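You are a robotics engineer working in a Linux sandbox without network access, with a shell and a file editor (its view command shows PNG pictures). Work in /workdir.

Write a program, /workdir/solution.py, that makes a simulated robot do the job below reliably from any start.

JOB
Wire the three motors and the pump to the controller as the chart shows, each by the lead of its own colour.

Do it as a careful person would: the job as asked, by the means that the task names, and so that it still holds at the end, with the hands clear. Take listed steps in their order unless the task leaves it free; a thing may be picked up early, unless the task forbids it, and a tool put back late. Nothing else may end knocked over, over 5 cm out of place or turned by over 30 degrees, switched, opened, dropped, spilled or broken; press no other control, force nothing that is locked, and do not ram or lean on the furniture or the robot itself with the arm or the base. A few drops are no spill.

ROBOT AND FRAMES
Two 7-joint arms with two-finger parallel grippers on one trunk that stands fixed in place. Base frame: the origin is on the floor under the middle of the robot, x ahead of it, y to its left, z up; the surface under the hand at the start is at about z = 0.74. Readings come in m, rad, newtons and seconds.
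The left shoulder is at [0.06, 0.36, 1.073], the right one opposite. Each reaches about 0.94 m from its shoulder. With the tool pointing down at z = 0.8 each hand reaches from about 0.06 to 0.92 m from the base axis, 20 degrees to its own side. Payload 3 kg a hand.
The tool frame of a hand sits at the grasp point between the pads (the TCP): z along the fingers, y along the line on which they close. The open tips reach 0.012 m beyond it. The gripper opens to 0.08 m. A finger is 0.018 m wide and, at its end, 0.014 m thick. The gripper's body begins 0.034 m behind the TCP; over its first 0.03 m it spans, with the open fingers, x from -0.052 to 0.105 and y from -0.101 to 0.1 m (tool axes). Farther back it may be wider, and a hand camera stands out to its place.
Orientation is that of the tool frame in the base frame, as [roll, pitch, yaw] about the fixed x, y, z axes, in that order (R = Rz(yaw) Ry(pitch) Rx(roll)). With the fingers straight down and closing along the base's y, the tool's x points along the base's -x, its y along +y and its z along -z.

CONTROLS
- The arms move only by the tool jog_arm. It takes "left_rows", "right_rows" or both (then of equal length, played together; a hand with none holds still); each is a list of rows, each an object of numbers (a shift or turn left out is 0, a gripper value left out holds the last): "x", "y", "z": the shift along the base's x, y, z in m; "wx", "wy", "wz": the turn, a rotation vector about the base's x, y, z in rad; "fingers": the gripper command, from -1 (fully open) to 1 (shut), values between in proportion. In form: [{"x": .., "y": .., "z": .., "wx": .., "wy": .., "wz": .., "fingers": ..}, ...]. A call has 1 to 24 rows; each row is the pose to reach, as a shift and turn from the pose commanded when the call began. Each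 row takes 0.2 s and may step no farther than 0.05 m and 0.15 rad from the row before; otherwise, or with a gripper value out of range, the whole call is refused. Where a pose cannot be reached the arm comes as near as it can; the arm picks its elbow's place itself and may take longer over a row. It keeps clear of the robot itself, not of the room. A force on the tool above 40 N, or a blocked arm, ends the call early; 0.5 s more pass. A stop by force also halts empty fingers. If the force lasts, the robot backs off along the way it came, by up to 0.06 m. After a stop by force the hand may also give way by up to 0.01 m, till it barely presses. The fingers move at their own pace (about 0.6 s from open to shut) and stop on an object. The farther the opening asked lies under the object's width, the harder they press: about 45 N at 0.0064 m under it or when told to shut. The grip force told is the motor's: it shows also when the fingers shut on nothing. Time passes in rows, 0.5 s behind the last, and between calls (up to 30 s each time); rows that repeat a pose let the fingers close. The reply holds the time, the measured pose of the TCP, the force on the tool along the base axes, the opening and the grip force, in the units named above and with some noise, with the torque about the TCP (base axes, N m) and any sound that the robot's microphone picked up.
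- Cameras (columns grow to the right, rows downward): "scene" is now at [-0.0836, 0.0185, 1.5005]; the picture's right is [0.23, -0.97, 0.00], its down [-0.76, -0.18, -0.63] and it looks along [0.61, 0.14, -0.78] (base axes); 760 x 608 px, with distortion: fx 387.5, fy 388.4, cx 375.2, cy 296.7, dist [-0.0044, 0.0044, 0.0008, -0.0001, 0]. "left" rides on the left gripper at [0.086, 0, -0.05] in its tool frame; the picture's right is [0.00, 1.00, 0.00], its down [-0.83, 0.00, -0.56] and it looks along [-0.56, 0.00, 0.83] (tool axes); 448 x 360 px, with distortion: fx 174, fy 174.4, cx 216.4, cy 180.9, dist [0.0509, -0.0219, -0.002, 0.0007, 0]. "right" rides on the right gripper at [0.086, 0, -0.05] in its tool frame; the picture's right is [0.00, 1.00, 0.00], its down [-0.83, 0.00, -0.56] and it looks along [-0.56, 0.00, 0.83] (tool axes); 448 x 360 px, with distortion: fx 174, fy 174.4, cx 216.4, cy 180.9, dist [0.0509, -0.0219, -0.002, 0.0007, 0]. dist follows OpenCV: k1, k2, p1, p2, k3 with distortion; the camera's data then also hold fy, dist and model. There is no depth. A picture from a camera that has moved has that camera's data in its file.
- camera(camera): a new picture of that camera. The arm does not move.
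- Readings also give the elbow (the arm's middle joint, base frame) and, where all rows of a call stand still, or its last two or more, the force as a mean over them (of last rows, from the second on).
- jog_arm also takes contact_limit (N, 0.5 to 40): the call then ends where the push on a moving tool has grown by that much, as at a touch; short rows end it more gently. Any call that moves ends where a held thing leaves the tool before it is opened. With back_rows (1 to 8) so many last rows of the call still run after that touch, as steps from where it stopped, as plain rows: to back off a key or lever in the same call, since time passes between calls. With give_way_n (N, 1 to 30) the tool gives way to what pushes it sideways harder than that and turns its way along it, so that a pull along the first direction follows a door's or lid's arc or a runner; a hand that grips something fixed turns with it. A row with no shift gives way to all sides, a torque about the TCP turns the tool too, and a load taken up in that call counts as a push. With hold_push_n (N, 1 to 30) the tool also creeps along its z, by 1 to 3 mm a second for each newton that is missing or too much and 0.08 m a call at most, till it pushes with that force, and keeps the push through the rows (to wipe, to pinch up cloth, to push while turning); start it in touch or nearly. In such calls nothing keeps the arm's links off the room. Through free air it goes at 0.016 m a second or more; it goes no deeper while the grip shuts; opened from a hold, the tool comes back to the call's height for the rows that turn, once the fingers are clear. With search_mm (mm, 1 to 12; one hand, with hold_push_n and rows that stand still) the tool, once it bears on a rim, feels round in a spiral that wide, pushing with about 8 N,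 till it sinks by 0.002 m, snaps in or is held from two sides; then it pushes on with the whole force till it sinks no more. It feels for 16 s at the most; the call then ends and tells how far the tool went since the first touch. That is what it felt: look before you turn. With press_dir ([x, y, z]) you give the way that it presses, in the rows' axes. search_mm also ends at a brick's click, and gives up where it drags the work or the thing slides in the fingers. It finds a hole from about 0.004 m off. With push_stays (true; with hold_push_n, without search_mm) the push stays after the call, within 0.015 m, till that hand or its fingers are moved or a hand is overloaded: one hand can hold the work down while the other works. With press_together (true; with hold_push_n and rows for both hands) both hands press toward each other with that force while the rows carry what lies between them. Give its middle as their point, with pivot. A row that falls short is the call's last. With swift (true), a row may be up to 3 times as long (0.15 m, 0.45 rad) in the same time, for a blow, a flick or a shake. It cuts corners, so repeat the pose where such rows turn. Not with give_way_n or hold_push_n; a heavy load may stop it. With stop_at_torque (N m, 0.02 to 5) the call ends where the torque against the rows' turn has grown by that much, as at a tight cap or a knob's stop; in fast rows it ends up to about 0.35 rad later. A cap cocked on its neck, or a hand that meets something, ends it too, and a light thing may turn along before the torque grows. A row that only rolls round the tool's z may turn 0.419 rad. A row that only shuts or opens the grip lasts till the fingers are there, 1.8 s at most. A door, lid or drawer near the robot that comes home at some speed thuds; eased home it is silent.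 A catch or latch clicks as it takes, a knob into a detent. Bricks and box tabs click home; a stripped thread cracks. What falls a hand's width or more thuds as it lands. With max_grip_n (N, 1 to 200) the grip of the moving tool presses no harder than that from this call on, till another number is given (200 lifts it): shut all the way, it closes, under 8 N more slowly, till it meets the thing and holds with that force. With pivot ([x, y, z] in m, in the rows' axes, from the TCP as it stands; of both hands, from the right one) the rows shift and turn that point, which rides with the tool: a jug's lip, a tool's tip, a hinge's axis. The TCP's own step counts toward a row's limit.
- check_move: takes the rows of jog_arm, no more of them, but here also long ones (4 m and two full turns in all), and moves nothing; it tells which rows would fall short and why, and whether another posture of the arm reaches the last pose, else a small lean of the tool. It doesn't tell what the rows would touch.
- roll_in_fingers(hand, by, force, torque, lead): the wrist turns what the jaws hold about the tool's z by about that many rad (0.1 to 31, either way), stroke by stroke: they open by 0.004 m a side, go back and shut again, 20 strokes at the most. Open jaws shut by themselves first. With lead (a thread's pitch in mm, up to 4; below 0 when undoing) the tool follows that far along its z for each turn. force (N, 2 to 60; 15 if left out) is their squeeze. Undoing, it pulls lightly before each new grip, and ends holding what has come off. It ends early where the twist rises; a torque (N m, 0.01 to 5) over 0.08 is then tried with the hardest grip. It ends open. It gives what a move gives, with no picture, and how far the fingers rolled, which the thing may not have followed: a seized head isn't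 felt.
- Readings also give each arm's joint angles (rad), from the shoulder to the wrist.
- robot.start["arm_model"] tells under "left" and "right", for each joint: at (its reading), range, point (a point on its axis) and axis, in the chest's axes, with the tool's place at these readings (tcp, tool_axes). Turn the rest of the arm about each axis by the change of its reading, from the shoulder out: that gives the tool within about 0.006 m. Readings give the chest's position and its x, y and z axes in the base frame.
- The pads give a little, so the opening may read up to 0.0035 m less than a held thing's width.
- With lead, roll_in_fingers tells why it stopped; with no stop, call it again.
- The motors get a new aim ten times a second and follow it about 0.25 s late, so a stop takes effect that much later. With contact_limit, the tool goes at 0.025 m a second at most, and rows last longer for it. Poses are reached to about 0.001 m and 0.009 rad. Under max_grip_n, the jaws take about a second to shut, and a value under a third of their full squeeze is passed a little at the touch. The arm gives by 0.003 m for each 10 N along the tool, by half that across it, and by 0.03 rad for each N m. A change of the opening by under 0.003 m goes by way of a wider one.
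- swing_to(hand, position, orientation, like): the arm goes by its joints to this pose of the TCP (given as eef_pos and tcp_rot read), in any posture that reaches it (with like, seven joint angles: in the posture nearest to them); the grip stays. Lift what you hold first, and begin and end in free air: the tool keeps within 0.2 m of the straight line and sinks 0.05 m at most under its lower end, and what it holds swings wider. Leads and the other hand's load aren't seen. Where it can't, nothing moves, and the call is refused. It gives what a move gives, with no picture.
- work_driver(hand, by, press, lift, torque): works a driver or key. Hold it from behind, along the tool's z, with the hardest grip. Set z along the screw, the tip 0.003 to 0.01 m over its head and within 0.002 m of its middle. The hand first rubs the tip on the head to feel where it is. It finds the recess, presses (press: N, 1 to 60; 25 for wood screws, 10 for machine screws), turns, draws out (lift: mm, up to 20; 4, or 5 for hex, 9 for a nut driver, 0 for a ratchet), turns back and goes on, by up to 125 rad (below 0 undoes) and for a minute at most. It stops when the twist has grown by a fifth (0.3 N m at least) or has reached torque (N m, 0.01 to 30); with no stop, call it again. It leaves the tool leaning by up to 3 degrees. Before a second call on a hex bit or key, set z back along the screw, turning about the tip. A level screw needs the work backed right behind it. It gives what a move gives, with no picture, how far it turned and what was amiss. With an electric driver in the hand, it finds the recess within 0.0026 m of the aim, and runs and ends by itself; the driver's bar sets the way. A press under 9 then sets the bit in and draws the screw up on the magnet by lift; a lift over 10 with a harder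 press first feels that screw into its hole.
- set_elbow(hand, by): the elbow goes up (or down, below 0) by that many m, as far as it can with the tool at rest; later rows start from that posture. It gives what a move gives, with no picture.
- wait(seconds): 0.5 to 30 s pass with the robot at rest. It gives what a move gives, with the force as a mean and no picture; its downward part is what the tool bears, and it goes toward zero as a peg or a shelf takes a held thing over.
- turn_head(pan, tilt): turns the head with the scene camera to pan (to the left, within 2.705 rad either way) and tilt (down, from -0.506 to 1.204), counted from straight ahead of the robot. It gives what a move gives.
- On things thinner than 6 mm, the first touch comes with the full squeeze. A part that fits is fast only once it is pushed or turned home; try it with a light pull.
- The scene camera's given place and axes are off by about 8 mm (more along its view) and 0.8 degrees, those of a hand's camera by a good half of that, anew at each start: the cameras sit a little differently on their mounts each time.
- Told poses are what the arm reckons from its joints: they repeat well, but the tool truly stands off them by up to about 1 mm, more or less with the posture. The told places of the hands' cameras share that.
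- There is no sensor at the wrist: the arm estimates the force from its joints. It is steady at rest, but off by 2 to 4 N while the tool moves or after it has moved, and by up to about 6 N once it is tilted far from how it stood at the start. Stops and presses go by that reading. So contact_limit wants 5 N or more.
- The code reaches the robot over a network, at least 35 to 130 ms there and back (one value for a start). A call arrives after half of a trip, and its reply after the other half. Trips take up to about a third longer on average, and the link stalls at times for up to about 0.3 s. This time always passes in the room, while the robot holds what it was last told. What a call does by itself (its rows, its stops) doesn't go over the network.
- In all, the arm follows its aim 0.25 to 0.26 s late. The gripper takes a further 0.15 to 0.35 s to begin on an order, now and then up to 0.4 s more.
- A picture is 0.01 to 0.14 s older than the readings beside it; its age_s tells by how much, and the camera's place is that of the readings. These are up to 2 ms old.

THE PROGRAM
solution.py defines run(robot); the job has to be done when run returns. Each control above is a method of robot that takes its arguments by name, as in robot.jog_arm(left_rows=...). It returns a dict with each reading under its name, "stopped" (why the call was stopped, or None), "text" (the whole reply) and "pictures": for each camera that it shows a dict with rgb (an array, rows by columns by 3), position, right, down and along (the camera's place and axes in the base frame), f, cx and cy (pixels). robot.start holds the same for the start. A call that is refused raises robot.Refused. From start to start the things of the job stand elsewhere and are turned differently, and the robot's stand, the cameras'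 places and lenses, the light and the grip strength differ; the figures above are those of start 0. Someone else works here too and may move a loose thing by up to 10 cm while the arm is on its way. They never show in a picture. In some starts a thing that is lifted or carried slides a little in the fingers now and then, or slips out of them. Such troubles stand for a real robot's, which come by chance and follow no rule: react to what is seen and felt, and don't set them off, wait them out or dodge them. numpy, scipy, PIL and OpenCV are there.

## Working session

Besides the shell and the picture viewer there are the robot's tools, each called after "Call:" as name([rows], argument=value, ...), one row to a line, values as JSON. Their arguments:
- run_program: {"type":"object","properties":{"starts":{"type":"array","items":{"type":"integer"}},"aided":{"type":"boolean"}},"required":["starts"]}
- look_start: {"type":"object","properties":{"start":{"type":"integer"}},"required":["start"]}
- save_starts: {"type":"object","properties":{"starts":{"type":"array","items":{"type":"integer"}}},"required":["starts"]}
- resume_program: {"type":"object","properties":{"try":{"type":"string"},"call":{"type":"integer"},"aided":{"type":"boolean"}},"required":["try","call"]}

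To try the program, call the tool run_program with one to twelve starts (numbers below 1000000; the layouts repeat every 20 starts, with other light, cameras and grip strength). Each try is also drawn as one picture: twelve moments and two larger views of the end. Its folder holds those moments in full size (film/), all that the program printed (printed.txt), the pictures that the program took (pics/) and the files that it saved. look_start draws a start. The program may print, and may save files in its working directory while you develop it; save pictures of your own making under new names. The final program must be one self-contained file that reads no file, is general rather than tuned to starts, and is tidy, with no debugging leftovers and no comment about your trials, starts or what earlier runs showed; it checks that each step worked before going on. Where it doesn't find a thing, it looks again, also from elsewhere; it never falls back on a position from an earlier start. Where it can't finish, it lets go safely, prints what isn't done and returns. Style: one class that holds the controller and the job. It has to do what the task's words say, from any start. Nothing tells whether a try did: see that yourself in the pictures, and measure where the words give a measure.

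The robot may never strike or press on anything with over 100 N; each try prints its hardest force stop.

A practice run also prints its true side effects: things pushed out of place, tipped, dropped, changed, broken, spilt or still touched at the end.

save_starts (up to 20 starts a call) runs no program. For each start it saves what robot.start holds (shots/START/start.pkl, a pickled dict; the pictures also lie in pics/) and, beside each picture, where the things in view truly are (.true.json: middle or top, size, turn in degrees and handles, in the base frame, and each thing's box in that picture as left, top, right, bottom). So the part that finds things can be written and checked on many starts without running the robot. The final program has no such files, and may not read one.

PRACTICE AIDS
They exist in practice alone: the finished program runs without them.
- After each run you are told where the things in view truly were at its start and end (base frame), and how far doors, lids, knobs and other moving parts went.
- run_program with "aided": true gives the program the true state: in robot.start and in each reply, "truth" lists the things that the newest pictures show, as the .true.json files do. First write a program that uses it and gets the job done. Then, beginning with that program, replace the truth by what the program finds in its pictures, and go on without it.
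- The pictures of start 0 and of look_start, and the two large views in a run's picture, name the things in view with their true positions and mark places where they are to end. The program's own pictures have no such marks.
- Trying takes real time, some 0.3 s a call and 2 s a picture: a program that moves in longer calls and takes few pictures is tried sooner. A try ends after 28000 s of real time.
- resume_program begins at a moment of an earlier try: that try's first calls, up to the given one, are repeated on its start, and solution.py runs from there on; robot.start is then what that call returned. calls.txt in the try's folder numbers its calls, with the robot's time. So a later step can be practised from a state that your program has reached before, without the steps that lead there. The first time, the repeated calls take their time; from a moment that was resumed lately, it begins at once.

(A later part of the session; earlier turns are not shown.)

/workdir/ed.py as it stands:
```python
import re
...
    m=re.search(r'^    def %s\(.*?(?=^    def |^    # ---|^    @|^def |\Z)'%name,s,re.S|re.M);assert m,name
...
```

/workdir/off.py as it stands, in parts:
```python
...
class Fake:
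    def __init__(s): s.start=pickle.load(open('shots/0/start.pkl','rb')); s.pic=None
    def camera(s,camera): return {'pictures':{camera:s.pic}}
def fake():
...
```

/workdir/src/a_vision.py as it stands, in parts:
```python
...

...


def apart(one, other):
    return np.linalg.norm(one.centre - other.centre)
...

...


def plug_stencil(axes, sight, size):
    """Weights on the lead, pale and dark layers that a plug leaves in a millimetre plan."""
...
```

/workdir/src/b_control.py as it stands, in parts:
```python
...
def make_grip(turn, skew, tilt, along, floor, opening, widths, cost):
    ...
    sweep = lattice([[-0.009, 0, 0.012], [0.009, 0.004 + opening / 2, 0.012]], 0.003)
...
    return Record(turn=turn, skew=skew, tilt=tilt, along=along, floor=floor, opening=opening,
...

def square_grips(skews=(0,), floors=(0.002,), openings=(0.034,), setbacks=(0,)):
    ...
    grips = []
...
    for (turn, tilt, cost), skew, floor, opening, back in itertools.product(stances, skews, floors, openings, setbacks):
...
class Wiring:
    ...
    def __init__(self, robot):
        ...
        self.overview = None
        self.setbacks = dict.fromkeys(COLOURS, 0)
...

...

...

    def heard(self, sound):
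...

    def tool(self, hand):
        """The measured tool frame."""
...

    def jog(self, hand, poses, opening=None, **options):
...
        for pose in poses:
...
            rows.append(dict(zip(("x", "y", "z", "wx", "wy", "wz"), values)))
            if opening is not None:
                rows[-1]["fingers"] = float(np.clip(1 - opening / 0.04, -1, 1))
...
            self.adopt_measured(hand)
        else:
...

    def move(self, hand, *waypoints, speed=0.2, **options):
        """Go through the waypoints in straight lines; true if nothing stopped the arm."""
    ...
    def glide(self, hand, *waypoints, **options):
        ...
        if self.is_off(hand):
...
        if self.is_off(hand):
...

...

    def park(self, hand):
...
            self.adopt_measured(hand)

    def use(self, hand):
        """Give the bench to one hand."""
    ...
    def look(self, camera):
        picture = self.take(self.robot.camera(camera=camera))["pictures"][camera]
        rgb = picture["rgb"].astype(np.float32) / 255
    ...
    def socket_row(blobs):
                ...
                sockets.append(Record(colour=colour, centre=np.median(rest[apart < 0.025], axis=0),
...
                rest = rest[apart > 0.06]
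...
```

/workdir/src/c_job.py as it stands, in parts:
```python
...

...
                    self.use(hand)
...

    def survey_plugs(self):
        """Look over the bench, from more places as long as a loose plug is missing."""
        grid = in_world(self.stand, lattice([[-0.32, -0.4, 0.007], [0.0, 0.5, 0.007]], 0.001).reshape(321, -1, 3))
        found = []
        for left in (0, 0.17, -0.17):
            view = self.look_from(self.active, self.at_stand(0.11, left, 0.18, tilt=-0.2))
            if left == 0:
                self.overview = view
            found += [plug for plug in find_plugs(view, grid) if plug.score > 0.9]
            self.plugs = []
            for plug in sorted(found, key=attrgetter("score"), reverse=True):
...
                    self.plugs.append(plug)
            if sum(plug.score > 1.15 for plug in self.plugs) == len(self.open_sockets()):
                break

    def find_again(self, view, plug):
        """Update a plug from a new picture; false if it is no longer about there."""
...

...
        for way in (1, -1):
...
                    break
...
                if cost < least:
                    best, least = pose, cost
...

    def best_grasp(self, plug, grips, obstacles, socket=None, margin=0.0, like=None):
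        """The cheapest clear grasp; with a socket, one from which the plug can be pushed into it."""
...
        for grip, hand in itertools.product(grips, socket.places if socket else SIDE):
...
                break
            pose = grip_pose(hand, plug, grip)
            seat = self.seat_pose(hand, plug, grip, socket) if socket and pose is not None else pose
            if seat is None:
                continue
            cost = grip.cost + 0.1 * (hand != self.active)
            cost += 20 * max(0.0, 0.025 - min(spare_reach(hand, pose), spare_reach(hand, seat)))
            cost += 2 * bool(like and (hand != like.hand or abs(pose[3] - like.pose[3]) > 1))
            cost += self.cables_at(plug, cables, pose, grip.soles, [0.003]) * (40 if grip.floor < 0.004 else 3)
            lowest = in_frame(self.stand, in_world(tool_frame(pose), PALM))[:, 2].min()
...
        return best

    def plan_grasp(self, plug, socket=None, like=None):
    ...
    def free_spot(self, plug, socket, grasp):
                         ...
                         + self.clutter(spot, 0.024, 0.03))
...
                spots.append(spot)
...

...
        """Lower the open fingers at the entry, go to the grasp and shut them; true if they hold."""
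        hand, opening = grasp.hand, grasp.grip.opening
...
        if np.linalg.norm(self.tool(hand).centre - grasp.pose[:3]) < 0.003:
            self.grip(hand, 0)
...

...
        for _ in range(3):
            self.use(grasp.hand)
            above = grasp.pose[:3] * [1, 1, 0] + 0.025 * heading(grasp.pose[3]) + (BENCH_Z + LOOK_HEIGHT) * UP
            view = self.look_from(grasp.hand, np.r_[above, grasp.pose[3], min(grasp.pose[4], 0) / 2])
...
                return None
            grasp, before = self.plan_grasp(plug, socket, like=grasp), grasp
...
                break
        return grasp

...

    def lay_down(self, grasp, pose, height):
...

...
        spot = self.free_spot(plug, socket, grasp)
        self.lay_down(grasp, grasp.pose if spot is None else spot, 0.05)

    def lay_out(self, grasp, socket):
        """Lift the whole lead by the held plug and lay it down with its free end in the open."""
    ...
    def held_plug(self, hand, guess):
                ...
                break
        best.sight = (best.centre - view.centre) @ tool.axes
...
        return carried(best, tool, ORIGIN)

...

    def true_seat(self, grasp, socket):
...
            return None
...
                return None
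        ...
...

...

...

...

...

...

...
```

View /workdir/v/z.png

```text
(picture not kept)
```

```bash
cd /workdir && cp -r src src_012 && python3 - <<'E'
import re
def sub(f,a,b):
    s=open(f).read();assert s.count(a)==1,(f,a,s.count(a));open(f,'w').write(s.replace(a,b))
def meth(f,name,new):
    s=open(f).read()
    m=re.search(r'^    def %s\(.*?(?=^    def |^    # ---|^    @|\Z)'%name,s,re.S|re.M);assert m,name
    open(f,'w').write(s[:m.start()]+(new.strip('\n')+'\n\n' if new else '')+s[m.end():])
open('ed.py','w').write('''import re
A,B,C,X='src/a_vision.py','src/b_control.py','src/c_job.py','src/x_dev.py'
def sub(f,a,b):
    s=open(f).read();assert s.count(a)==1,(f,a,s.count(a));open(f,'w').write(s.replace(a,b))
def meth(f,name,new):
    s=open(f).read()
    m=re.search(r'^    def %s\\(.*?(?=^    def |^    # ---|^    @|^def |\\Z)'%name,s,re.S|re.M);assert m,name
    open(f,'w').write(s[:m.start()]+(new.strip('\\n')+'\\n\\n' if new else '')+s[m.end():])
''')
E
cat > e1.py <<'E'
from ed import *
sub(B,"stances = ((0, 0.0, 0), (0, 0.25, 0.3), (0, 0.45, 2.0), (np.pi, -0.3, 0.8), (np.pi, -0.45, 1.6))",
 "stances = ((0, 0.12, 0), (0, 0, 0.3), (0, 0.27, 0.3), (0, 0.45, 3), (np.pi, -0.3, 0.8), (np.pi, -0.45, 1.6))")
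sub(B,'''    return Record(turn=turn, skew=skew, tilt=tilt, along=along, floor=floor, opening=opening,
                  widths=widths, cost=cost, soles=both_fingers(sweep, 0.02))''','''    gap = lattice([[-0.009, -opening / 2, 0.012], [0.009, opening / 2, 0.012]], 0.002)
    return Record(turn=turn, skew=skew, tilt=tilt, along=along, floor=floor, opening=opening,
                  widths=widths, cost=cost, soles=both_fingers(sweep, 0.02), gap=gap)''')
sub(B,"self.handled = dict.fromkeys(COLOURS, 0)","self.setbacks = dict.fromkeys(COLOURS, 0)\n        self.current = None")
sub(B,"places={}, filled=False))","places={}, filled=False, grasp=None))")
meth(B,'jog','''
    def jog(self, hand, poses, opening=None, **options):
        """Play poses as the rows of one call; true if the arm got to the last."""
        rows, turn = [], Rotation.identity()
        for pose in poses:
            step = (Rotation.from_matrix(tool_axes(pose) @ self.axes[hand].T) * turn.inv()).as_rotvec()
            turn = Rotation.from_rotvec(step * 0.145 / max(np.linalg.norm(step), 0.145)) * turn
            values = np.r_[pose[:3] - self.pose[hand][:3], turn.as_rotvec()].tolist()
            rows.append(dict(zip(("x", "y", "z", "wx", "wy", "wz"), values)))
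            if opening is not None:
                rows[-1]["fingers"] = float(np.clip(1 - opening / 0.04, -1, 1))
        self.take(self.robot.jog_arm(**{hand + "_rows": rows}, **options))
        if self.reply["stopped"] or "hold_push_n" in options or "out of reach" in self.reply["text"]:
            self.adopt_measured(hand)
        else:
            self.pose[hand], self.axes[hand] = np.array(poses[-1]), turn.as_matrix() @ self.axes[hand]
        return not self.reply["stopped"] and np.linalg.norm((self.pose[hand] - poses[-1])[:3]) < 0.005
''')
sub(B,'''    def tool(self, hand):''','''    def take(self, reply):
        """Keep a reply's readings and note its sounds."""
        self.reply = {**self.reply, **reply}
        self.sounds += [line for line in reply["text"].splitlines() if line.startswith("heard")]
        return reply

    def heard(self, sound):
        """How often a sound has been heard so far."""
        return sum(line.count(sound) for line in self.sounds)

    def tool(self, hand):''')
s=open(B).read();a='''    def heard(self, sound):
        return any(sound in line for line in self.sounds)

''';assert a in s;open(B,'w').write(s.replace(a,''))
sub(B,"self.reply = self.robot.wait(seconds=0.5)","self.take(self.robot.wait(seconds=0.5))")
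sub(B,'self.robot.camera(camera=camera)["pictures"]','self.take(self.robot.camera(camera=camera))["pictures"]')
meth(B,'park','''
    def is_twisted(self, hand):
        """Whether the upper arm or the forearm has rolled far from its easy posture."""
        angles = self.reply[hand + "_joint angles"]
        return max(abs(angles[2]), abs(angles[4])) > 1.3

    def park(self, hand):
        """Take an empty hand aside, and untwist its arm there."""
        pose = np.array([0.36, 0.58 * SIDE[hand], BENCH_Z + 0.27, 0, 0])
        self.travel(hand, pose)
        if self.is_twisted(hand):
            self.take(self.robot.swing_to(hand=hand, position=pose[:3].tolist(), orientation=[np.pi, 0, np.pi],
                                          like=list(map(float, self.robot.start[hand + "_joint angles"]))))
            self.pose[hand] = pose
            self.adopt_measured(hand)
''')

# ---- job
meth(C,'survey_plugs','''
    def inspect_sockets(self):
        """See which of the plugs that were pushed home sit there."""
        for hand, group in (("right", self.sockets[:2]), ("right", self.sockets[2:6]), ("left", self.sockets[6:])):
            doubtful = [socket for socket in group if socket.grasp]
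            middle = np.mean([in_frame(self.stand, socket.centre)[1] for socket in group])
            for aside in (0, 0.04, -0.04):
                if doubtful:
                    self.use(hand)
                    view = self.look_from(hand, self.at_stand(0.05, middle + aside, 0.13, tilt=-0.1))
                    for socket in doubtful:
                        socket.filled = sits_at(view, self.home(hand, socket))
                    doubtful = [socket for socket in doubtful if not socket.filled]

    def survey_plugs(self):
        """Look over the bench, from more places as long as a loose plug is missing."""
        grid = in_world(self.stand, lattice([[-0.32, -0.4, 0.007], [0.0, 0.5, 0.007]], 0.001).reshape(321, -1, 3))
        found = []
        for left in (0, 0.17, -0.17):
            view = self.look_from(self.active, self.at_stand(0.11, left, 0.18, tilt=-0.2))
            if left == 0:
                self.overview = view
            found += [plug for plug in find_plugs(view, grid) if plug.score > 0.9]
            self.plugs = []
            for plug in sorted(found, key=attrgetter("score"), reverse=True):
                rivals = [apart(plug, other) for other in self.plugs if other.colour == plug.colour]
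                if len(rivals) < len(self.open_sockets(plug.colour)) and min(rivals, default=1) > 0.014:
                    self.plugs.append(plug)
            if sum(plug.score > 1.15 for plug in self.plugs) == len(self.open_sockets()):
                break
''')
sub(A,'''def plug_stencil(''','''def sits_at(view, plug):
    """Whether the picture shows a plug at this place, and not drawn back from it."""
    fitted = fit_plug(view, plug, [0.004, 0.001, 0.0005, 0.01, 0.02, 0.02])
    back = lattice([[-0.012, 0.005, -0.005], [-0.012, 0.007, 0.005]], 0.002)
    pixels = project(view, in_world(fitted, np.array([back, back * [1, -1, 1]])))
    return (fitted.fit > 0.3 and in_frame(plug, fitted.centre)[0] > -0.003
            and sample(view.layers[plug.colour], pixels).mean() > 0.4)


def plug_stencil(''')
meth(C,'entry','')
meth(C,'best_grasp','''
    def entry(self, plug, grasp, cables, obstacles):
        """Where to lower the fingers so that they brush other cables aside, and what that way costs."""
        gap = grasp.grip.gap
        overhung = in_frame(self.stand, plug.centre)[0] > -0.12
        best = grasp.pose
        least = (40 * self.cables_at(plug, cables, best, gap[np.abs(gap[:, 1]) < 0.009], [0.014])
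                 + (40 if overhung else 10) * self.cables_at(plug, cables, best, gap, [0.014]))
        for way in (1, -1):
            for distance in np.arange(0.01, 0.055, 0.01):
                pose, cost = shifted(grasp.pose, way * distance * heading(grasp.pose[3])), 0.5 + 60 * distance
                if cost > least or spare_reach(grasp.hand, pose) < 0 or not is_clear(pose, grasp.grip.opening, obstacles):
                    break
                cost += 90 * self.cables_at(plug, cables, pose, gap, [0.003, 0.014, 0.03])
                if cost < least:
                    best, least = pose, cost
        return best, least

    def best_grasp(self, plug, grips, obstacles, socket=None, margin=0.0, like=None):
        """The cheapest clear grasp; with a socket, one from which the plug can be pushed into it."""
        cables, best, least = stray_cables(plug), None, np.inf
        for grip, hand in itertools.product(grips, socket.places if socket else SIDE):
            if grip.cost >= least:
                break
            pose = grip_pose(hand, plug, grip)
            seat = self.seat_pose(hand, plug, grip, socket) if socket and pose is not None else pose
            if seat is None:
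                continue
            cost = grip.cost + 0.1 * (hand != self.active)
            cost += 20 * max(0.0, 0.025 - min(spare_reach(hand, pose), spare_reach(hand, seat)))
            cost += 2 * bool(like and (hand != like.hand or abs(pose[3] - like.pose[3]) > 1))
            cost += self.cables_at(plug, cables, pose, grip.soles, [0.003]) * (40 if grip.floor < 0.004 else 3)
            lowest = in_frame(self.stand, in_world(tool_frame(pose), PALM))[:, 2].min()
            if cost < least and lowest > 0.008 and is_clear(pose, grip.opening, obstacles, margin):
                grasp = Record(hand=hand, grip=grip, pose=pose, seat=seat)
                grasp.entry, risk = self.entry(plug, grasp, cables, obstacles)
                grasp.cost = cost + risk
                if grasp.cost < least:
                    best, least = grasp, grasp.cost
        return best
''')
sub(C,'''            if all(apart(spot, other) > 0.05 for other in self.plugs if other is not plug):''',
 '''            if all(apart(spot, other) > (0.025 if other is plug else 0.05) for other in self.plugs):''')
sub(C,'''    def close_on(self, grasp, entry):
        """Lower the open fingers at the entry, go to the grasp and shut them; true if they hold."""
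        hand, opening = grasp.hand, grasp.grip.opening
        self.travel(hand, shifted(entry, 0.025 * UP), LOOK_HEIGHT, opening=opening)
        self.move(hand, entry, grasp.pose, contact_limit=8)
''','''    def close_on(self, grasp):
        """Lower the open fingers at the entry, go to the grasp and shut them; true if they hold."""
        hand, opening = grasp.hand, grasp.grip.opening
        if self.travel(hand, shifted(grasp.entry, 0.025 * UP), LOOK_HEIGHT, opening=opening):
            self.move(hand, grasp.entry, grasp.pose, contact_limit=8)
''')
meth(C,'pick','''
    def aim(self, plug, socket, grasp):
        """Plan a grasp anew after a close look from above it; None if the plug or the grasp is gone."""
        for _ in range(3):
            self.use(grasp.hand)
            above = grasp.pose[:3] * [1, 1, 0] + 0.025 * heading(grasp.pose[3]) + (BENCH_Z + LOOK_HEIGHT) * UP
            view = self.look_from(grasp.hand, np.r_[above, grasp.pose[3], min(grasp.pose[4], 0) / 2])
            if not self.find_again(view, plug):
                return None
            grasp, before = self.plan_grasp(plug, socket, like=grasp), grasp
            if not grasp or (grasp.hand == before.hand and abs(grasp.pose[3] - before.pose[3]) < 1):
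                break
        return grasp

    def draw_out(self, plug, grasp):
        """Lift a grasped plug in such a way that cables lying on its nose or its tail slide off."""
        nose, hand = heading(plug.yaw), grasp.hand
        brushed = (grasp.pose - grasp.entry)[:3] @ nose
        spine = project(plug.view, in_world(plug, lattice([[-0.045, 0, 0.005], [0.022, 0, 0.005]], 0.002)[None]))
        crossed = sample(stray_cables(plug), spine)[0] > 0.5
        shifts = [0.01 * UP]
        if brushed > 0.005 or crossed[-9:].any():
            shifts += [0.01 * UP - (max(brushed, 0) + 0.02) * nose]
        shifts += [shifts[-1] + 0.045 * UP]
        if brushed < -0.005 or crossed[:20].any():
            shifts += [0.07 * UP + 0.07 * nose]
        tethers = [socket.centre for socket in self.sockets if socket.filled and socket.colour == plug.colour]
        way = [pose for pose in (shifted(grasp.pose, shift) for shift in shifts)
               if spare_reach(hand, pose) > 0 and is_clear(pose, self.opening(hand), self.obstacles(plug))
               and all(np.linalg.norm(pose[:3] - tether) < LEAD_LENGTH - 0.07 for tether in tethers)]
        if len(way) > 2:
            self.move(hand, *way, speed=0.06)
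''')
meth(C,'shift_plug','''
    def set_aside(self, plug, socket, grasp):
        """Move a grasped plug to where it can be grasped for wiring."""
        spot = self.free_spot(plug, socket, grasp)
        self.lay_down(grasp, grasp.pose if spot is None else spot, 0.05)
''')
sub(C,'''        best.sight = (best.centre - view.centre) @ tool.axes
''','''        best.sight = (best.centre - view.centre) @ tool.axes
        body = silhouette(view, best, corners(BODY), 0) > 0
        best.snagged = (view.layers["lead"] - view.layers[best.colour])[body].sum() > 0.04 * body.sum()
''')
meth(C,'true_seat','''
    def is_sound(self, grasp, socket):
        """Look at a plug just grasped; true if it lies square in the fingers with no cable on it."""
        meant = carried(self.home(grasp.hand, socket), tool_frame(grasp.seat), ORIGIN)
        grasp.seen, grasp.held = self.held_plug(grasp.hand, meant), meant
        if grasp.seen.fit < 0.5:
            return self.setbacks[socket.colour] > 1 and not grasp.seen.snagged
        pitch = pitch_between(meant, grasp.seen, 0.1)
        # One picture gives the distance poorly, so it is taken from the plug's resting on the bench.
        offset, sight = in_frame(meant, grasp.seen.centre), grasp.seen.sight @ meant.axes
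        offset -= sight * (offset[2] - BODY[1, 0] * abs(pitch)) / sight[2]
        grasp.held = nudged(meant, np.r_[np.clip(offset, [-0.006, -0.002, 0], [0.006, 0.002, 1]), 0, pitch, 0])
        return abs(pitch) < 0.25 and abs(offset[0]) < 0.007 and not grasp.seen.snagged

    def true_seat(self, grasp, socket):
        """The seating pose allowing for how the plug has slid since it was grasped; None if too far."""
        now, plug = self.held_plug(grasp.hand, grasp.seen), grasp.held
        if now.snagged or now.fit < 0.5 * grasp.seen.fit:
            return None
        slide, pitch = in_frame(grasp.seen, now.centre), pitch_between(grasp.seen, now, 0.06)
        if min(now.fit, grasp.seen.fit) > 0.45 and (pitch or np.linalg.norm(slide) > 0.0015):
            if abs(pitch) > 0.3 or np.linalg.norm(slide) > 0.007:
                return None
            plug = nudged(plug, np.array([slide[0], 0, slide[2], 0, pitch, 0]))
        for slant in (0, 0.05, -0.05, 0.1, -0.1):
            home = nudged(self.home(grasp.hand, socket), np.array([0, 0, NOSE[1, 0] * slant, 0, slant, 0]))
            tool = carried(ORIGIN, plug, home)
            seat = np.r_[tool.centre, grasp.seat[3], np.arcsin(-tool.axes[2, 0])]
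            if is_clear(shifted(seat, -0.003 * self.inward), 0.018, [(self.stand, box) for box in DEVICES]):
                return seat
        return None
''')
sub(A,'''def apart(one, other):''','''def pitch_between(one, other, least):
    """How far one plug is pitched from another; 0 if by less than `least`."""
    pitch = Rotation.from_matrix(one.axes.T @ other.axes).as_rotvec()[1]
    return pitch if abs(pitch) > least else 0.0


def apart(one, other):''')
meth(C,'push_home','''
    def push_home(self, hand, seat):
        """Push the held plug into the socket before it; true if it snapped in, else it is drawn back."""
        before = shifted(seat, -0.017 * self.inward)
        catches = self.heard("snap") - self.heard("pop")
        if self.glide(hand, shifted(before, 0.025 * UP), before, speed=0.07):
            self.move(hand, shifted(seat, 0.002 * self.inward), speed=0.01, contact_limit=10)
            if self.opening(hand) > 0.004:
                self.jog(hand, [self.pose[hand]] * 9, hold_push_n=20, search_mm=5, press_dir=self.inward.tolist())
        if self.heard("snap") - self.heard("pop") > catches:
            return True
        self.move(hand, shifted(self.pose[hand], -0.017 * self.inward), speed=0.04)
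        return False
''')
meth(C,'connect','''
    def connect(self, grasp, socket, lay_out):
        """Take the held plug to its socket and push it home, or else put it down again."""
        hand = grasp.hand
        waiting = shifted(grasp.seat, self.stand.axes @ [-0.065, 0.035 * SIDE[hand], 0.025])
        for _ in range(2 if not lay_out or self.lay_out(grasp, socket) else 0):
            arrived = self.travel(hand, waiting, 0.075, speed=0.12)
            seat = self.true_seat(grasp, socket) if arrived and self.holds(grasp) else None
            if seat is None:
                break
            if self.push_home(hand, seat):
                socket.filled, self.setbacks[socket.colour] = True, 0
                socket.grasp = Record(hand=hand, pose=self.pose[hand], entry=self.pose[hand], seat=self.pose[hand],
                                      grip=Record(**{**vars(grasp.grip), "opening": 0.023}))
                self.let_go(hand, 0.023)
                return
        pose = within_reach(hand, shifted(grasp.seat, self.landing(socket) - self.home(hand, socket).centre))
        self.lay_down(grasp, pose, 0.075)
''')
meth(C,'grasp_seated','')
meth(C,'begin_again','''
    def begin_again(self, socket):
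        """Pull a plug out again so as to draw the lead's other end from where it cannot be grasped."""
        grasp = socket.grasp
        self.use(grasp.hand)
        if self.close_on(grasp):
            self.is_sound(grasp, socket)
            self.move(grasp.hand, shifted(grasp.pose, -0.015 * self.inward), contact_limit=30)
            self.glide(grasp.hand, shifted(grasp.pose, 0.025 * UP - 0.02 * self.inward),
                       shifted(grasp.pose, 0.05 * UP - 0.06 * self.inward), speed=0.07)
            socket.filled = False
            self.connect(grasp, socket, lay_out=True)
''')
sub(C,"return sorted(order, key=lambda colour: (self.handled[colour] // 7, self.handled[colour] == 0))",
      "return sorted(order, key=lambda colour: (self.setbacks[colour] // 6, colour != self.current))")
meth(C,'advance','''
    def options(self, colour):
        """The steps open with a lead, the best first: to wire one of its plugs or to set it aside."""
        steps, setbacks = [], self.setbacks[colour]
        for rank, (plug, socket) in enumerate(self.pairings(colour)):
            for target in (socket, None):
                # After setbacks the other end and the other kind of step get their turn.
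                bias = 5 * (bool(rank) != (setbacks % 6 > 3)) + 3 * (bool(target) == (setbacks % 6 == 3))
                grasp = self.plan_grasp(plug, target)
                if grasp:
                    steps.append(Record(plug=plug, socket=socket, target=target, grasp=grasp, cost=grasp.cost + bias))
        for step in sorted(steps, key=attrgetter("cost")):
            if step.target or self.free_spot(step.plug, step.socket, step.grasp) is not None:
                yield step

    def advance(self, colour):
        """Take the next step with a lead."""
        wired = [socket for socket in self.sockets if socket.colour == colour and socket.filled]
        step = next(self.options(colour), None)
        self.current = colour
        self.setbacks[colour] += 1
        if wired and self.setbacks[colour] % (6 if step else 2) == 0:
            self.begin_again(wired[0])
            return
        grasp = step and self.aim(step.plug, step.target, step.grasp)
        if step and step.plug.confirmed and (not grasp or grasp.cost > step.grasp.cost + 2):
            step = next(self.options(colour), None)
            grasp = step and self.aim(step.plug, step.target, step.grasp)
        if grasp and self.close_on(grasp):
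            sound = step.target and self.is_sound(grasp, step.socket)
            self.draw_out(step.plug, grasp)
            if sound:
                self.connect(grasp, step.socket, self.lies_awry(step.plug, step.socket))
            else:
                self.set_aside(step.plug, step.socket, grasp)
''')
sub(C,'''            if not self.find_again(view, plug):
                return None''','''            plug.confirmed = self.find_again(view, plug)
            if not plug.confirmed:
                return None''')
meth(C,'wire','''
    def wire(self):
        for _ in range(40):
            pops = self.heard("pop")
            if self.is_twisted(self.active):
                self.park(self.active)
            self.survey_plugs()
            self.advance(self.lead_order()[0])
            if self.heard("pop") > pops or self.setbacks[self.current] > 2 or not self.open_sockets():
                self.inspect_sockets()
            if all(self.setbacks[socket.colour] >= 12 for socket in self.open_sockets()):
                break
''')
E
python3 e1.py && cat > t8.py <<'E'
from ov import *
# sits_at on close looks and survey views
for run in ('012_start6','012_start12'):
    w,D,F=load_run(run)
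    for m in D['marks'][1::3]:
        n=min(k for k in F if k>m);v=view_of(w,F[n]);h=F[n][:-4].split('_')[-1];o=[]
        for s in w.sockets[2:6]:
            p=w.home(h,s);f=fit_plug(v,p,[0.004, 0.001, 0.0005, 0.01, 0.02, 0.02])
            o.append('%s %d %.2f %.1f'%(s.colour[0],sits_at(v,p),f.fit,in_frame(p,f.centre)[0]*1e3))
        print(run,n,h[0],' | '.join(o))
E
python3 t8.py
```

```text
Traceback (most recent call last):
  File "/workdir/t8.py", line 6, in <module>
    n=min(k for k in F if k>m);v=view_of(w,F[n]);h=F[n][:-4].split('_')[-1];o=[]
                                 ~~~~~~~^^^^^^^^
  File "/workdir/off.py", line 13, in view_of
    return w.look(cam or f[:-4].split('_')[-1])
           ~~~~~~^^^^^^^^^^^^^^^^^^^^^^^^^^^^^^
  File "<string>", line 628, in look
  File "<string>", line 530, in take
KeyError: 'text'
```

```bash
cd /workdir && sed -i "s/return {'pictures':{camera:s.pic}}/return {'pictures':{camera:s.pic},'text':''}/" off.py && grep -c "def options" src/c_job.py && python3 t8.py
```

```text
1
012_start6 56 r b 0 0.19 3.8 | g 0 0.24 8.3 | r 0 0.10 4.7 | y 0 0.21 4.0
012_start6 127 l b 0 0.17 5.8 | g 1 0.33 0.8 | r 0 0.09 5.8 | y 0 0.18 5.1
012_start6 188 r b 0 0.17 3.5 | g 1 0.43 7.5 | r 1 0.31 3.1 | y 0 0.19 3.3
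012_start6 253 l b 0 0.20 6.3 | g 1 0.40 1.0 | r 1 0.38 5.5 | y 1 0.41 5.1
012_start12 54 r b 0 0.16 4.9 | g 0 0.05 5.6 | r 0 0.12 4.8 | y 0 0.19 4.5
012_start12 118 r b 0 0.19 4.8 | g 0 0.12 7.0 | r 0 0.14 5.5 | y 0 0.17 4.5
012_start12 194 r b 0 0.14 4.7 | g 1 0.34 1.6 | r 0 0.09 5.0 | y 1 0.40 4.2
012_start12 260 l b 0 0.17 4.8 | g 1 0.40 0.6 | r 1 0.36 4.7 | y 1 0.40 3.4
```

```bash
cd /workdir && cat > e2.py <<'E'
from ed import *
s=open(A).read();i=s.index('def sits_at');j=s.index('def plug_stencil')
open(A,'w').write(s[:i]+'''def back_match(view, plug, shift):
    """How well the picture shows the back and the boot of a plug shifted along its length."""
    def share(layer, low, high):
        points = lattice([low, high], 0.001) + [shift, 0, 0]
        return sample(view.layers[layer], project(view, in_world(plug, np.array([points, points * [1, -1, 1]])))).mean()

    return (share(plug.colour, [-0.012, 0.0045, -0.007], [-0.012, 0.008, 0.0])
            - share(plug.colour, [-0.012, 0.0045, -0.014], [-0.012, 0.008, -0.007])
            + share("dark", [-0.02, 0.0, 0.001], [-0.013, 0.002, 0.001]) / 2)


def sits_at(view, plug):
    """Whether the picture shows a plug at this place, and not drawn back from it."""
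    score, shift = max((back_match(view, plug, shift), shift) for shift in np.arange(-0.012, 0.005, 0.0005))
    return score > 0.7 and shift > -0.0035


'''+s[j:])
E
python3 e2.py; cat > t8.py <<'E'
from ov import *
for run in ('012_start6','012_start12'):
    w,D,F=load_run(run)
    for m in D['marks'][1::3]:
        n=min(k for k in F if k>m);v=view_of(w,F[n]);h=F[n][:-4].split('_')[-1];o=[]
        for s in w.sockets[2:6]:
            p=w.home(h,s);sc,sh=max((back_match(v, p, shift), shift) for shift in np.arange(-0.012, 0.005, 0.0005))
            o.append('%s %d %.2f %.1f'%(s.colour[0],sits_at(v,p),sc,sh*1e3))
        print(run,n,h[0],' | '.join(o))
E
python3 t8.py
```

```text
012_start6 56 r b 0 0.50 4.5 | g 0 0.50 -2.0 | r 0 0.50 -2.0 | y 0 0.50 4.5
012_start6 127 l b 0 0.50 4.5 | g 1 1.11 1.0 | r 0 0.50 -2.0 | y 0 0.50 4.5
012_start6 188 r b 0 0.50 4.5 | g 1 1.09 -1.5 | r 1 0.88 -2.5 | y 0 0.50 4.5
012_start6 253 l b 0 0.50 4.5 | g 1 0.98 1.5 | r 1 0.97 -0.5 | y 1 0.78 -0.5
012_start12 54 r b 0 0.50 4.5 | g 0 0.47 -2.0 | r 0 0.48 -1.5 | y 0 0.50 4.5
012_start12 118 r b 0 0.50 4.5 | g 0 0.50 -2.0 | r 0 0.50 -2.0 | y 0 0.50 4.5
012_start12 194 r b 0 0.50 4.5 | g 1 1.06 1.0 | r 0 0.50 -2.5 | y 1 0.81 0.0
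012_start12 260 l b 0 0.50 4.5 | g 1 0.95 0.0 | r 1 0.92 -1.0 | y 1 0.72 -1.0
```

```bash
cd /workdir && cat > src/x_dev.py <<'E'


import pickle,time
class Dev(Wiring):
    def log(s,*a): print('#%d'%s.n,*a)
    def __init__(s,robot):
        s.n=0;s.truth=None;s.quiet=False;s.marks=[];s.info='';s.q=np.zeros(2)
        class P:
            def __getattr__(_,k):
                f=getattr(robot,k)
                if not callable(f) or k=='Refused': return f
                def g(**kw):
                    try: r=f(**kw)
                    except robot.Refused as e: s.log('   ~ REFUSED',k,str(e)[:200]);raise
                    s.n+=1
                    if r.get('truth'): s.truth=r['truth']
                    hs=[l[:150] if l.startswith('heard') else 'SHORT '+l.split('can: ')[-1][:110] for l in r['text'].splitlines() if l.startswith('heard') or 'short' in l]
                    st=str(r['stopped']).split('): ',1)[-1][:60]
                    if st.startswith('the force on the tool changed'): st='touch'
                    if k=='swing_to': s.log('   ~ SWING',np.round(s.reply[kw['hand']+'_joint angles'],1),np.round(r[kw['hand']+'_joint angles'],1))
                    if (r['stopped'] or hs) and not (s.quiet and st[:20] in 'touch|None|it sank and bears again' and hs in ([],['heard: snap'])): s.log('   ~',st,hs or '',s.rel(np.array(r[s.active+'_eef_pos']),3) if s.stand and s.active+'_eef_pos' in r else '')
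                    return r
                return g
        super().__init__(P())
    def rel(s,p,n=2): return '('+','.join('%.0f'%x for x in (in_frame(s.stand,p[:3])*[-1e3,1e3,1e3])[:n])+')'
    def ps(s,p): return '%s%s%.0f'%(p.colour[0],s.rel(p.centre),np.degrees(p.yaw))+('/%.2f'%p.score if p.score<1.15 else '')
    def true(s,c,p):
        T=[t for t in s.truth or [] if t['name']==c+' plug']
        return min(T,key=lambda t:np.linalg.norm(t['centre']-p)) if T else None
    def survey_stand(s):
        ok=super().survey_stand()
        if ok: s.log('stand',s.stand.centre,np.degrees(yaw_of(s.stand.axes[:,0])).round(2),'L-R',(np.mean([k.places['left']-k.places['right'] for k in s.sockets[2:6]],0)*1e3).round(1))
        return ok
    def survey_plugs(s):
        n=s.n;super().survey_plugs();s.marks.append(n);s.log('S',' '.join(map(s.ps,sorted(s.plugs,key=lambda p:p.colour))),'' if len(s.plugs)==len(s.open_sockets()) else 'MISSING')
    def inspect_sockets(s):
        global sits_at
        old=sits_at;o=[]
        def new(v,p):
            sc,sh=max((back_match(v,p,x),x) for x in np.arange(-0.012,0.005,0.0005));o.append('%s%.2f/%.1f'%(p.colour[0],sc,sh*1e3));return old(v,p)
        sits_at=new
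        try: super().inspect_sockets()
        finally: sits_at=old
        s.log('I',''.join(k.colour[0] if k.filled else '.' for k in s.sockets),' '.join(o))
    def close_on(s,g):
        s.shut=-1;ok=super().close_on(g);k=g.grip
        s.log(' grasp %s %s t%.0f%s ti%.2f%s%s c%.1f%s'%(s.current[0],g.hand[0].upper(),np.degrees(k.turn),' s%.2f'%k.skew if k.skew else '',k.tilt,' fl%.0f'%(k.floor*1e3) if k.floor>.003 else '',' op%.0f'%(k.opening*1e3) if k.opening!=.034 else '',getattr(g,'cost',0),' e%.0f'%((g.entry-g.pose)[:3]@heading(g.pose[3])*1e3) if g.entry is not g.pose else ''),s.rel(g.pose),'%.1f'%(s.opening(g.hand)*1e3) if ok else 'FAILED %.1f'%s.shut);return ok
    def grip(s,hand,opening,**k):
        r=super().grip(hand,opening,**k)
        if opening==0: s.shut=s.opening(hand)*1e3
        return r
    def aim(s,plug,*a):
        g=super().aim(plug,*a)
        if not g: s.log(' AIM','no grasp' if plug.confirmed else 'not seen',s.ps(plug))
        return g
    def lay_down(s,grasp,pose,*a):
        s.log(' lay',s.rel(pose));s.quiet=True;super().lay_down(grasp,pose,*a);s.quiet=False
    def lay_out(s,grasp,socket):
        s.log(' layout',s.rel(s.landing(s.mate(socket))));return super().lay_out(grasp,socket)
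    def begin_again(s,socket):
        s.log(' UNPLUG',socket.colour);return super().begin_again(socket)
    def desc(s,p): return '[%.1f %.1f %.1f %.0f]'%(*in_frame(s.meant,p.centre)*1e3,np.degrees(pitch_between(s.meant,p,0)))
    def held_plug(s,hand,guess):
        p=super().held_plug(hand,guess);m=carried(s.meant,ORIGIN,s.tool(hand));t=s.true(p.colour,m.centre)
        s.info='f%.2f%s%s'%(p.fit,' SNAG' if p.snagged else '',s.desc(p))+(' T[%.1f %.1f %.1f %d]'%(*in_frame(m,np.array(t['centre']))*1e3,90-t.get('tilt',0)) if t else '');return p
    def is_sound(s,g,socket):
        s.meant=carried(s.home(g.hand,socket),tool_frame(g.seat),ORIGIN);ok=super().is_sound(g,socket);s.log('  held' if ok else '  UNSOUND',s.info,s.desc(g.held));return ok
    def true_seat(s,*a):
        r=super().true_seat(*a)
        if r is None: s.log('  SLID',s.info)
        return r
    def push_home(s,hand,seat,*a):
        s.quiet=True;ok=super().push_home(hand,seat,*a);s.quiet=False;q=s.reply[hand+'_joint angles'];s.log('  push' if ok else '  push FAILED','[%.1f %.1f %.1f]'%tuple((s.tool(hand).centre-seat[:3])*1e3),s.info,'q %.1f %.1f'%(q[2],q[4]));return ok
    def run(s):
        try: super().run()
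        finally:
            for k in s.sockets: vars(k).pop('grasp',0)
            pickle.dump(dict(marks=s.marks,mount=s.mount,balance=s.balance,stand=s.stand,sockets=s.sockets),open('data.pkl','wb'))
            s.log('end');print(' '*2500)


def run(robot):
    np.set_printoptions(precision=3,suppress=True,linewidth=200)
    Dev(robot).run()
E
cat > e3.py <<'E'
from ed import *
meth(C,'wire','''
    def free_hand(self):
        """Put down whatever the working hand still holds."""
        hand = self.active
        self.take(self.robot.wait(seconds=0.5))
        self.adopt_measured(hand)
        if self.reply[hand + "_finger_force"] > 5:
            gap = -in_frame(self.stand, self.pose[hand][:3])[0]
            self.move(hand, shifted(self.pose[hand], min(gap - 0.12, 0) * self.inward), contact_limit=25)
            self.move(hand, np.r_[self.pose[hand][:2], BENCH_Z + 0.015, self.pose[hand][3:]], contact_limit=6)
            self.let_go(hand, 0.034)

    def wire(self):
        for _ in range(40):
            pops = self.heard("pop")
            try:
                if self.is_twisted(self.active):
                    self.park(self.active)
                self.survey_plugs()
                self.advance(self.lead_order()[0])
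            except self.robot.Refused:
                self.free_hand()
            if self.heard("pop") > pops or max(self.setbacks.values()) % 6 == 3 or not self.open_sockets():
                self.inspect_sockets()
            if all(self.setbacks[socket.colour] >= 12 for socket in self.open_sockets()):
                break
''')
E
python3 e3.py; ./mk.sh; cat > q.sh <<'E'
#!/bin/bash
# short report: only the unusual lines of each run of a batch
for d in runs/$1_start*; do f=$d/printed.txt; echo "== ${d#runs/} steps $(grep -c ' S ' $f) layouts $(grep -c layout $f) lays $(grep -c ' lay ' $f) $(grep ' end' $f)"; grep -E "FAILED|SLID|UNSOUND|AIM|UNPLUG|MISSING|~|Not done|Error|rror" $f | sed 's/  *$//' | cut -c1-150 | head -${2:-12}; done
E
chmod +x q.sh
```

```text
(no output)
```

Call:
run_program(starts=[0,7,11,15,19,1], aided=true)

```text
start 0: the program ran to its end; ended at 747 s after 409 calls; force stops 0; side effects: none; picture: runs/013_start0/film.png
truly, at the start (base frame, m): red lead middle [0.493, 0.387, 0.743]; red plug middle [0.436, 0.263, 0.747], turned 170.0 degrees; red plug middle [0.464, 0.244, 0.748], turned 154.0 degrees; blue lead middle [0.591, -0.154, 0.742]; blue plug middle [0.543, -0.019, 0.747], turned 11.0 degrees; blue plug middle [0.587, -0.011, 0.747], turned 11.0 degrees; yellow lead middle [0.548, 0.271, 0.743]; yellow plug middle [0.61, 0.141, 0.747], turned -148.0 degrees; yellow plug middle [0.645, 0.168, 0.747], turned -145.0 degrees; green lead middle [0.41, 0.005, 0.741]; green plug middle [0.465, 0.137, 0.747], turned -32.0 degrees; green plug middle [0.503, 0.114, 0.747], turned -32.0 degrees
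truly, at the end (base frame, m): red lead middle [0.602, 0.285, 0.76]; red plug middle [0.668, 0.128, 0.785], turned 90.0 degrees; red plug middle [0.668, 0.4, 0.784], turned 90.0 degrees; blue lead middle [0.545, 0.163, 0.757]; blue plug middle [0.668, 0.29, 0.785], turned -89.0 degrees; blue plug middle [0.668, 0.056, 0.785], turned -90.0 degrees; yellow lead middle [0.54, 0.05, 0.759]; yellow plug middle [0.668, -0.07, 0.786], turned -91.0 degrees; yellow plug middle [0.667, 0.164, 0.786], turned -91.0 degrees; green lead middle [0.546, -0.044, 0.758]; green plug middle [0.667, 0.091, 0.785], turned -88.0 degrees; green plug middle [0.668, -0.18, 0.785], turned -91.0 degrees

start 7: the program ran to its end; ended at 556 s after 330 calls; force stops 0; side effects: none; picture: runs/013_start7/film.png
truly, at the start (base frame, m): red lead middle [0.563, 0.371, 0.744]; red plug middle [0.482, 0.251, 0.747], turned 155.0 degrees; red plug middle [0.522, 0.236, 0.748], turned 150.0 degrees; blue lead middle [0.533, -0.137, 0.742]; blue plug middle [0.564, 0.006, 0.747], turned -34.0 degrees; blue plug middle [0.601, -0.018, 0.747], turned -34.0 degrees; yellow lead middle [0.529, 0.237, 0.742]; yellow plug middle [0.547, 0.095, 0.747], turned -164.0 degrees; yellow plug middle [0.589, 0.107, 0.747], turned -164.0 degrees; green lead middle [0.443, -0.223, 0.742]; green plug middle [0.468, -0.082, 0.747], turned -19.0 degrees; green plug middle [0.509, -0.096, 0.747], turned -19.0 degrees
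truly, at the end (base frame, m): red lead middle [0.549, 0.212, 0.761]; red plug middle [0.668, 0.079, 0.785], turned -91.0 degrees; red plug middle [0.668, 0.35, 0.785], turned -90.0 degrees; blue lead middle [0.541, 0.115, 0.758]; blue plug middle [0.668, 0.24, 0.785], turned -90.0 degrees; blue plug middle [0.668, 0.006, 0.785], turned -90.0 degrees; yellow lead middle [0.541, -0.002, 0.756]; yellow plug middle [0.668, -0.12, 0.785], turned -91.0 degrees; yellow plug middle [0.668, 0.114, 0.785], turned -89.0 degrees; green lead middle [0.545, -0.093, 0.763]; green plug middle [0.668, 0.042, 0.785], turned -90.0 degrees; green plug middle [0.668, -0.23, 0.786], turned -90.0 degrees

start 11: the program ran to its end; ended at 557 s after 318 calls; force stops 0; side effects: none; picture: runs/013_start11/film.png
truly, at the start (base frame, m): red lead middle [0.368, 0.267, 0.742]; red plug middle [0.36, 0.124, 0.747], turned -174.0 degrees; red plug middle [0.404, 0.129, 0.747], turned -174.0 degrees; blue lead middle [0.419, -0.137, 0.742]; blue plug middle [0.457, 0.001, 0.747], turned -24.0 degrees; blue plug middle [0.497, -0.017, 0.747], turned -24.0 degrees; yellow lead middle [0.432, 0.352, 0.742]; yellow plug middle [0.474, 0.215, 0.747], turned -154.0 degrees; yellow plug middle [0.513, 0.234, 0.747], turned -154.0 degrees; green lead middle [0.471, -0.07, 0.747]; green plug middle [0.451, 0.069, 0.747], turned -4.0 degrees; green plug middle [0.495, 0.065, 0.747], turned -4.0 degrees; wiring chart middle [0.911, 0.096, 0.873], turned -94.0 degrees
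truly, at the end (base frame, m): red lead middle [0.446, 0.263, 0.759]; red plug middle [0.568, 0.128, 0.785], turned -90.0 degrees; red plug middle [0.568, 0.4, 0.785], turned -90.0 degrees; blue lead middle [0.439, 0.172, 0.761]; blue plug middle [0.568, 0.29, 0.785], turned -90.0 degrees; blue plug middle [0.568, 0.056, 0.785], turned -90.0 degrees; yellow lead middle [0.44, 0.045, 0.761]; yellow plug middle [0.568, -0.07, 0.786], turned -90.0 degrees; yellow plug middle [0.568, 0.164, 0.786], turned -90.0 degrees; green lead middle [0.474, -0.044, 0.76]; green plug middle [0.568, -0.18, 0.785], turned -91.0 degrees; green plug middle [0.568, 0.092, 0.785], turned -89.0 degrees

start 15: the program ran to its end; ended at 527 s after 319 calls; force stops 0; side effects: none; picture: runs/013_start15/film.png
truly, at the start (base frame, m): red lead middle [0.5, 0.264, 0.743]; red plug middle [0.472, 0.129, 0.747], turned -173.0 degrees; red plug middle [0.519, 0.118, 0.747], turned 178.0 degrees; blue lead middle [0.566, -0.084, 0.742]; blue plug middle [0.596, 0.057, 0.747], turned -15.0 degrees; blue plug middle [0.635, 0.038, 0.747], turned -18.0 degrees; yellow lead middle [0.466, 0.324, 0.744]; yellow plug middle [0.537, 0.205, 0.749], turned -139.0 degrees; yellow plug middle [0.574, 0.223, 0.747], turned -144.0 degrees; green lead middle [0.501, -0.153, 0.743]; green plug middle [0.491, -0.01, 0.747], turned 1.0 degrees; green plug middle [0.513, -0.013, 0.747], turned 2.0 degrees; wiring chart middle [0.947, 0.058, 0.873], turned -100.0 degrees
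truly, at the end (base frame, m): red lead middle [0.568, 0.264, 0.76]; red plug middle [0.668, 0.4, 0.785], turned -90.0 degrees; red plug middle [0.668, 0.128, 0.785], turned -90.0 degrees; blue lead middle [0.54, 0.176, 0.76]; blue plug middle [0.668, 0.29, 0.784], turned -90.0 degrees; blue plug middle [0.667, 0.056, 0.786], turned -90.0 degrees; yellow lead middle [0.541, 0.052, 0.755]; yellow plug middle [0.668, -0.07, 0.785], turned -90.0 degrees; yellow plug middle [0.667, 0.164, 0.784], turned -88.0 degrees; green lead middle [0.569, -0.043, 0.759]; green plug middle [0.668, -0.18, 0.785], turned -90.0 degrees; green plug middle [0.668, 0.092, 0.785], turned -90.0 degrees

start 19: the program ran to its end; ended at 1177 s after 620 calls; force stops 0; side effects: none; picture: runs/013_start19/film.png
truly, at the start (base frame, m): red lead middle [0.522, 0.223, 0.742]; red plug middle [0.454, 0.097, 0.747], turned 160.0 degrees; red plug middle [0.496, 0.082, 0.747], turned 160.0 degrees; blue lead middle [0.624, -0.187, 0.742]; blue plug middle [0.57, -0.061, 0.747], turned 27.0 degrees; blue plug middle [0.609, -0.041, 0.747], turned 27.0 degrees; yellow lead middle [0.661, 0.158, 0.769]; yellow plug middle [0.586, 0.044, 0.747], turned 160.0 degrees; yellow plug middle [0.628, 0.029, 0.747], turned 160.0 degrees; green lead middle [0.415, -0.124, 0.742]; green plug middle [0.439, 0.017, 0.747], turned -19.0 degrees; green plug middle [0.481, 0.003, 0.747], turned -19.0 degrees
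truly, at the end (base frame, m): red lead middle [0.522, 0.223, 0.742]; red plug middle [0.454, 0.097, 0.747], turned 160.0 degrees; red plug middle [0.494, 0.083, 0.747], turned 159.0 degrees; blue lead middle [0.624, -0.187, 0.742]; blue plug middle [0.57, -0.061, 0.747], turned 28.0 degrees; blue plug middle [0.609, -0.041, 0.747], turned 27.0 degrees; yellow lead middle [0.516, -0.098, 0.75]; yellow plug middle [0.668, -0.17, 0.786], turned -90.0 degrees; yellow plug middle [0.533, 0.07, 0.75], turned 5.0 degrees; green lead middle [0.411, -0.122, 0.742]; green plug middle [0.439, 0.017, 0.747], turned -19.0 degrees; green plug middle [0.48, 0.003, 0.747], turned -24.0 degrees

start 1: the program ran to its end; ended at 409 s after 233 calls; force stops 0; side effects: none; picture: runs/013_start1/film.png
truly, at the start (base frame, m): red lead middle [0.529, 0.239, 0.743]; red plug middle [0.438, 0.119, 0.747], turned 144.0 degrees; red plug middle [0.48, 0.115, 0.747], turned 147.0 degrees; blue lead middle [0.59, -0.251, 0.742]; blue plug middle [0.54, -0.117, 0.747], turned 11.0 degrees; blue plug middle [0.583, -0.108, 0.747], turned 11.0 degrees; yellow lead middle [0.613, 0.182, 0.742]; yellow plug middle [0.607, 0.039, 0.747], turned -176.0 degrees; yellow plug middle [0.65, 0.045, 0.747], turned -171.0 degrees; green lead middle [0.496, -0.109, 0.742]; green plug middle [0.441, 0.023, 0.747], turned 14.0 degrees; green plug middle [0.483, 0.034, 0.747], turned 14.0 degrees
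truly, at the end (base frame, m): red lead middle [0.546, 0.164, 0.76]; red plug middle [0.668, 0.028, 0.785], turned -90.0 degrees; red plug middle [0.668, 0.3, 0.785], turned -89.0 degrees; blue lead middle [0.54, 0.075, 0.76]; blue plug middle [0.668, 0.19, 0.785], turned -90.0 degrees; blue plug middle [0.668, -0.044, 0.785], turned -90.0 degrees; yellow lead middle [0.55, -0.084, 0.76]; yellow plug middle [0.668, -0.17, 0.785], turned -90.0 degrees; yellow plug middle [0.668, 0.064, 0.785], turned -89.0 degrees; green lead middle [0.557, -0.134, 0.756]; green plug middle [0.668, -0.008, 0.785], turned -91.0 degrees; green plug middle [0.668, -0.28, 0.785], turned -90.0 degrees
```

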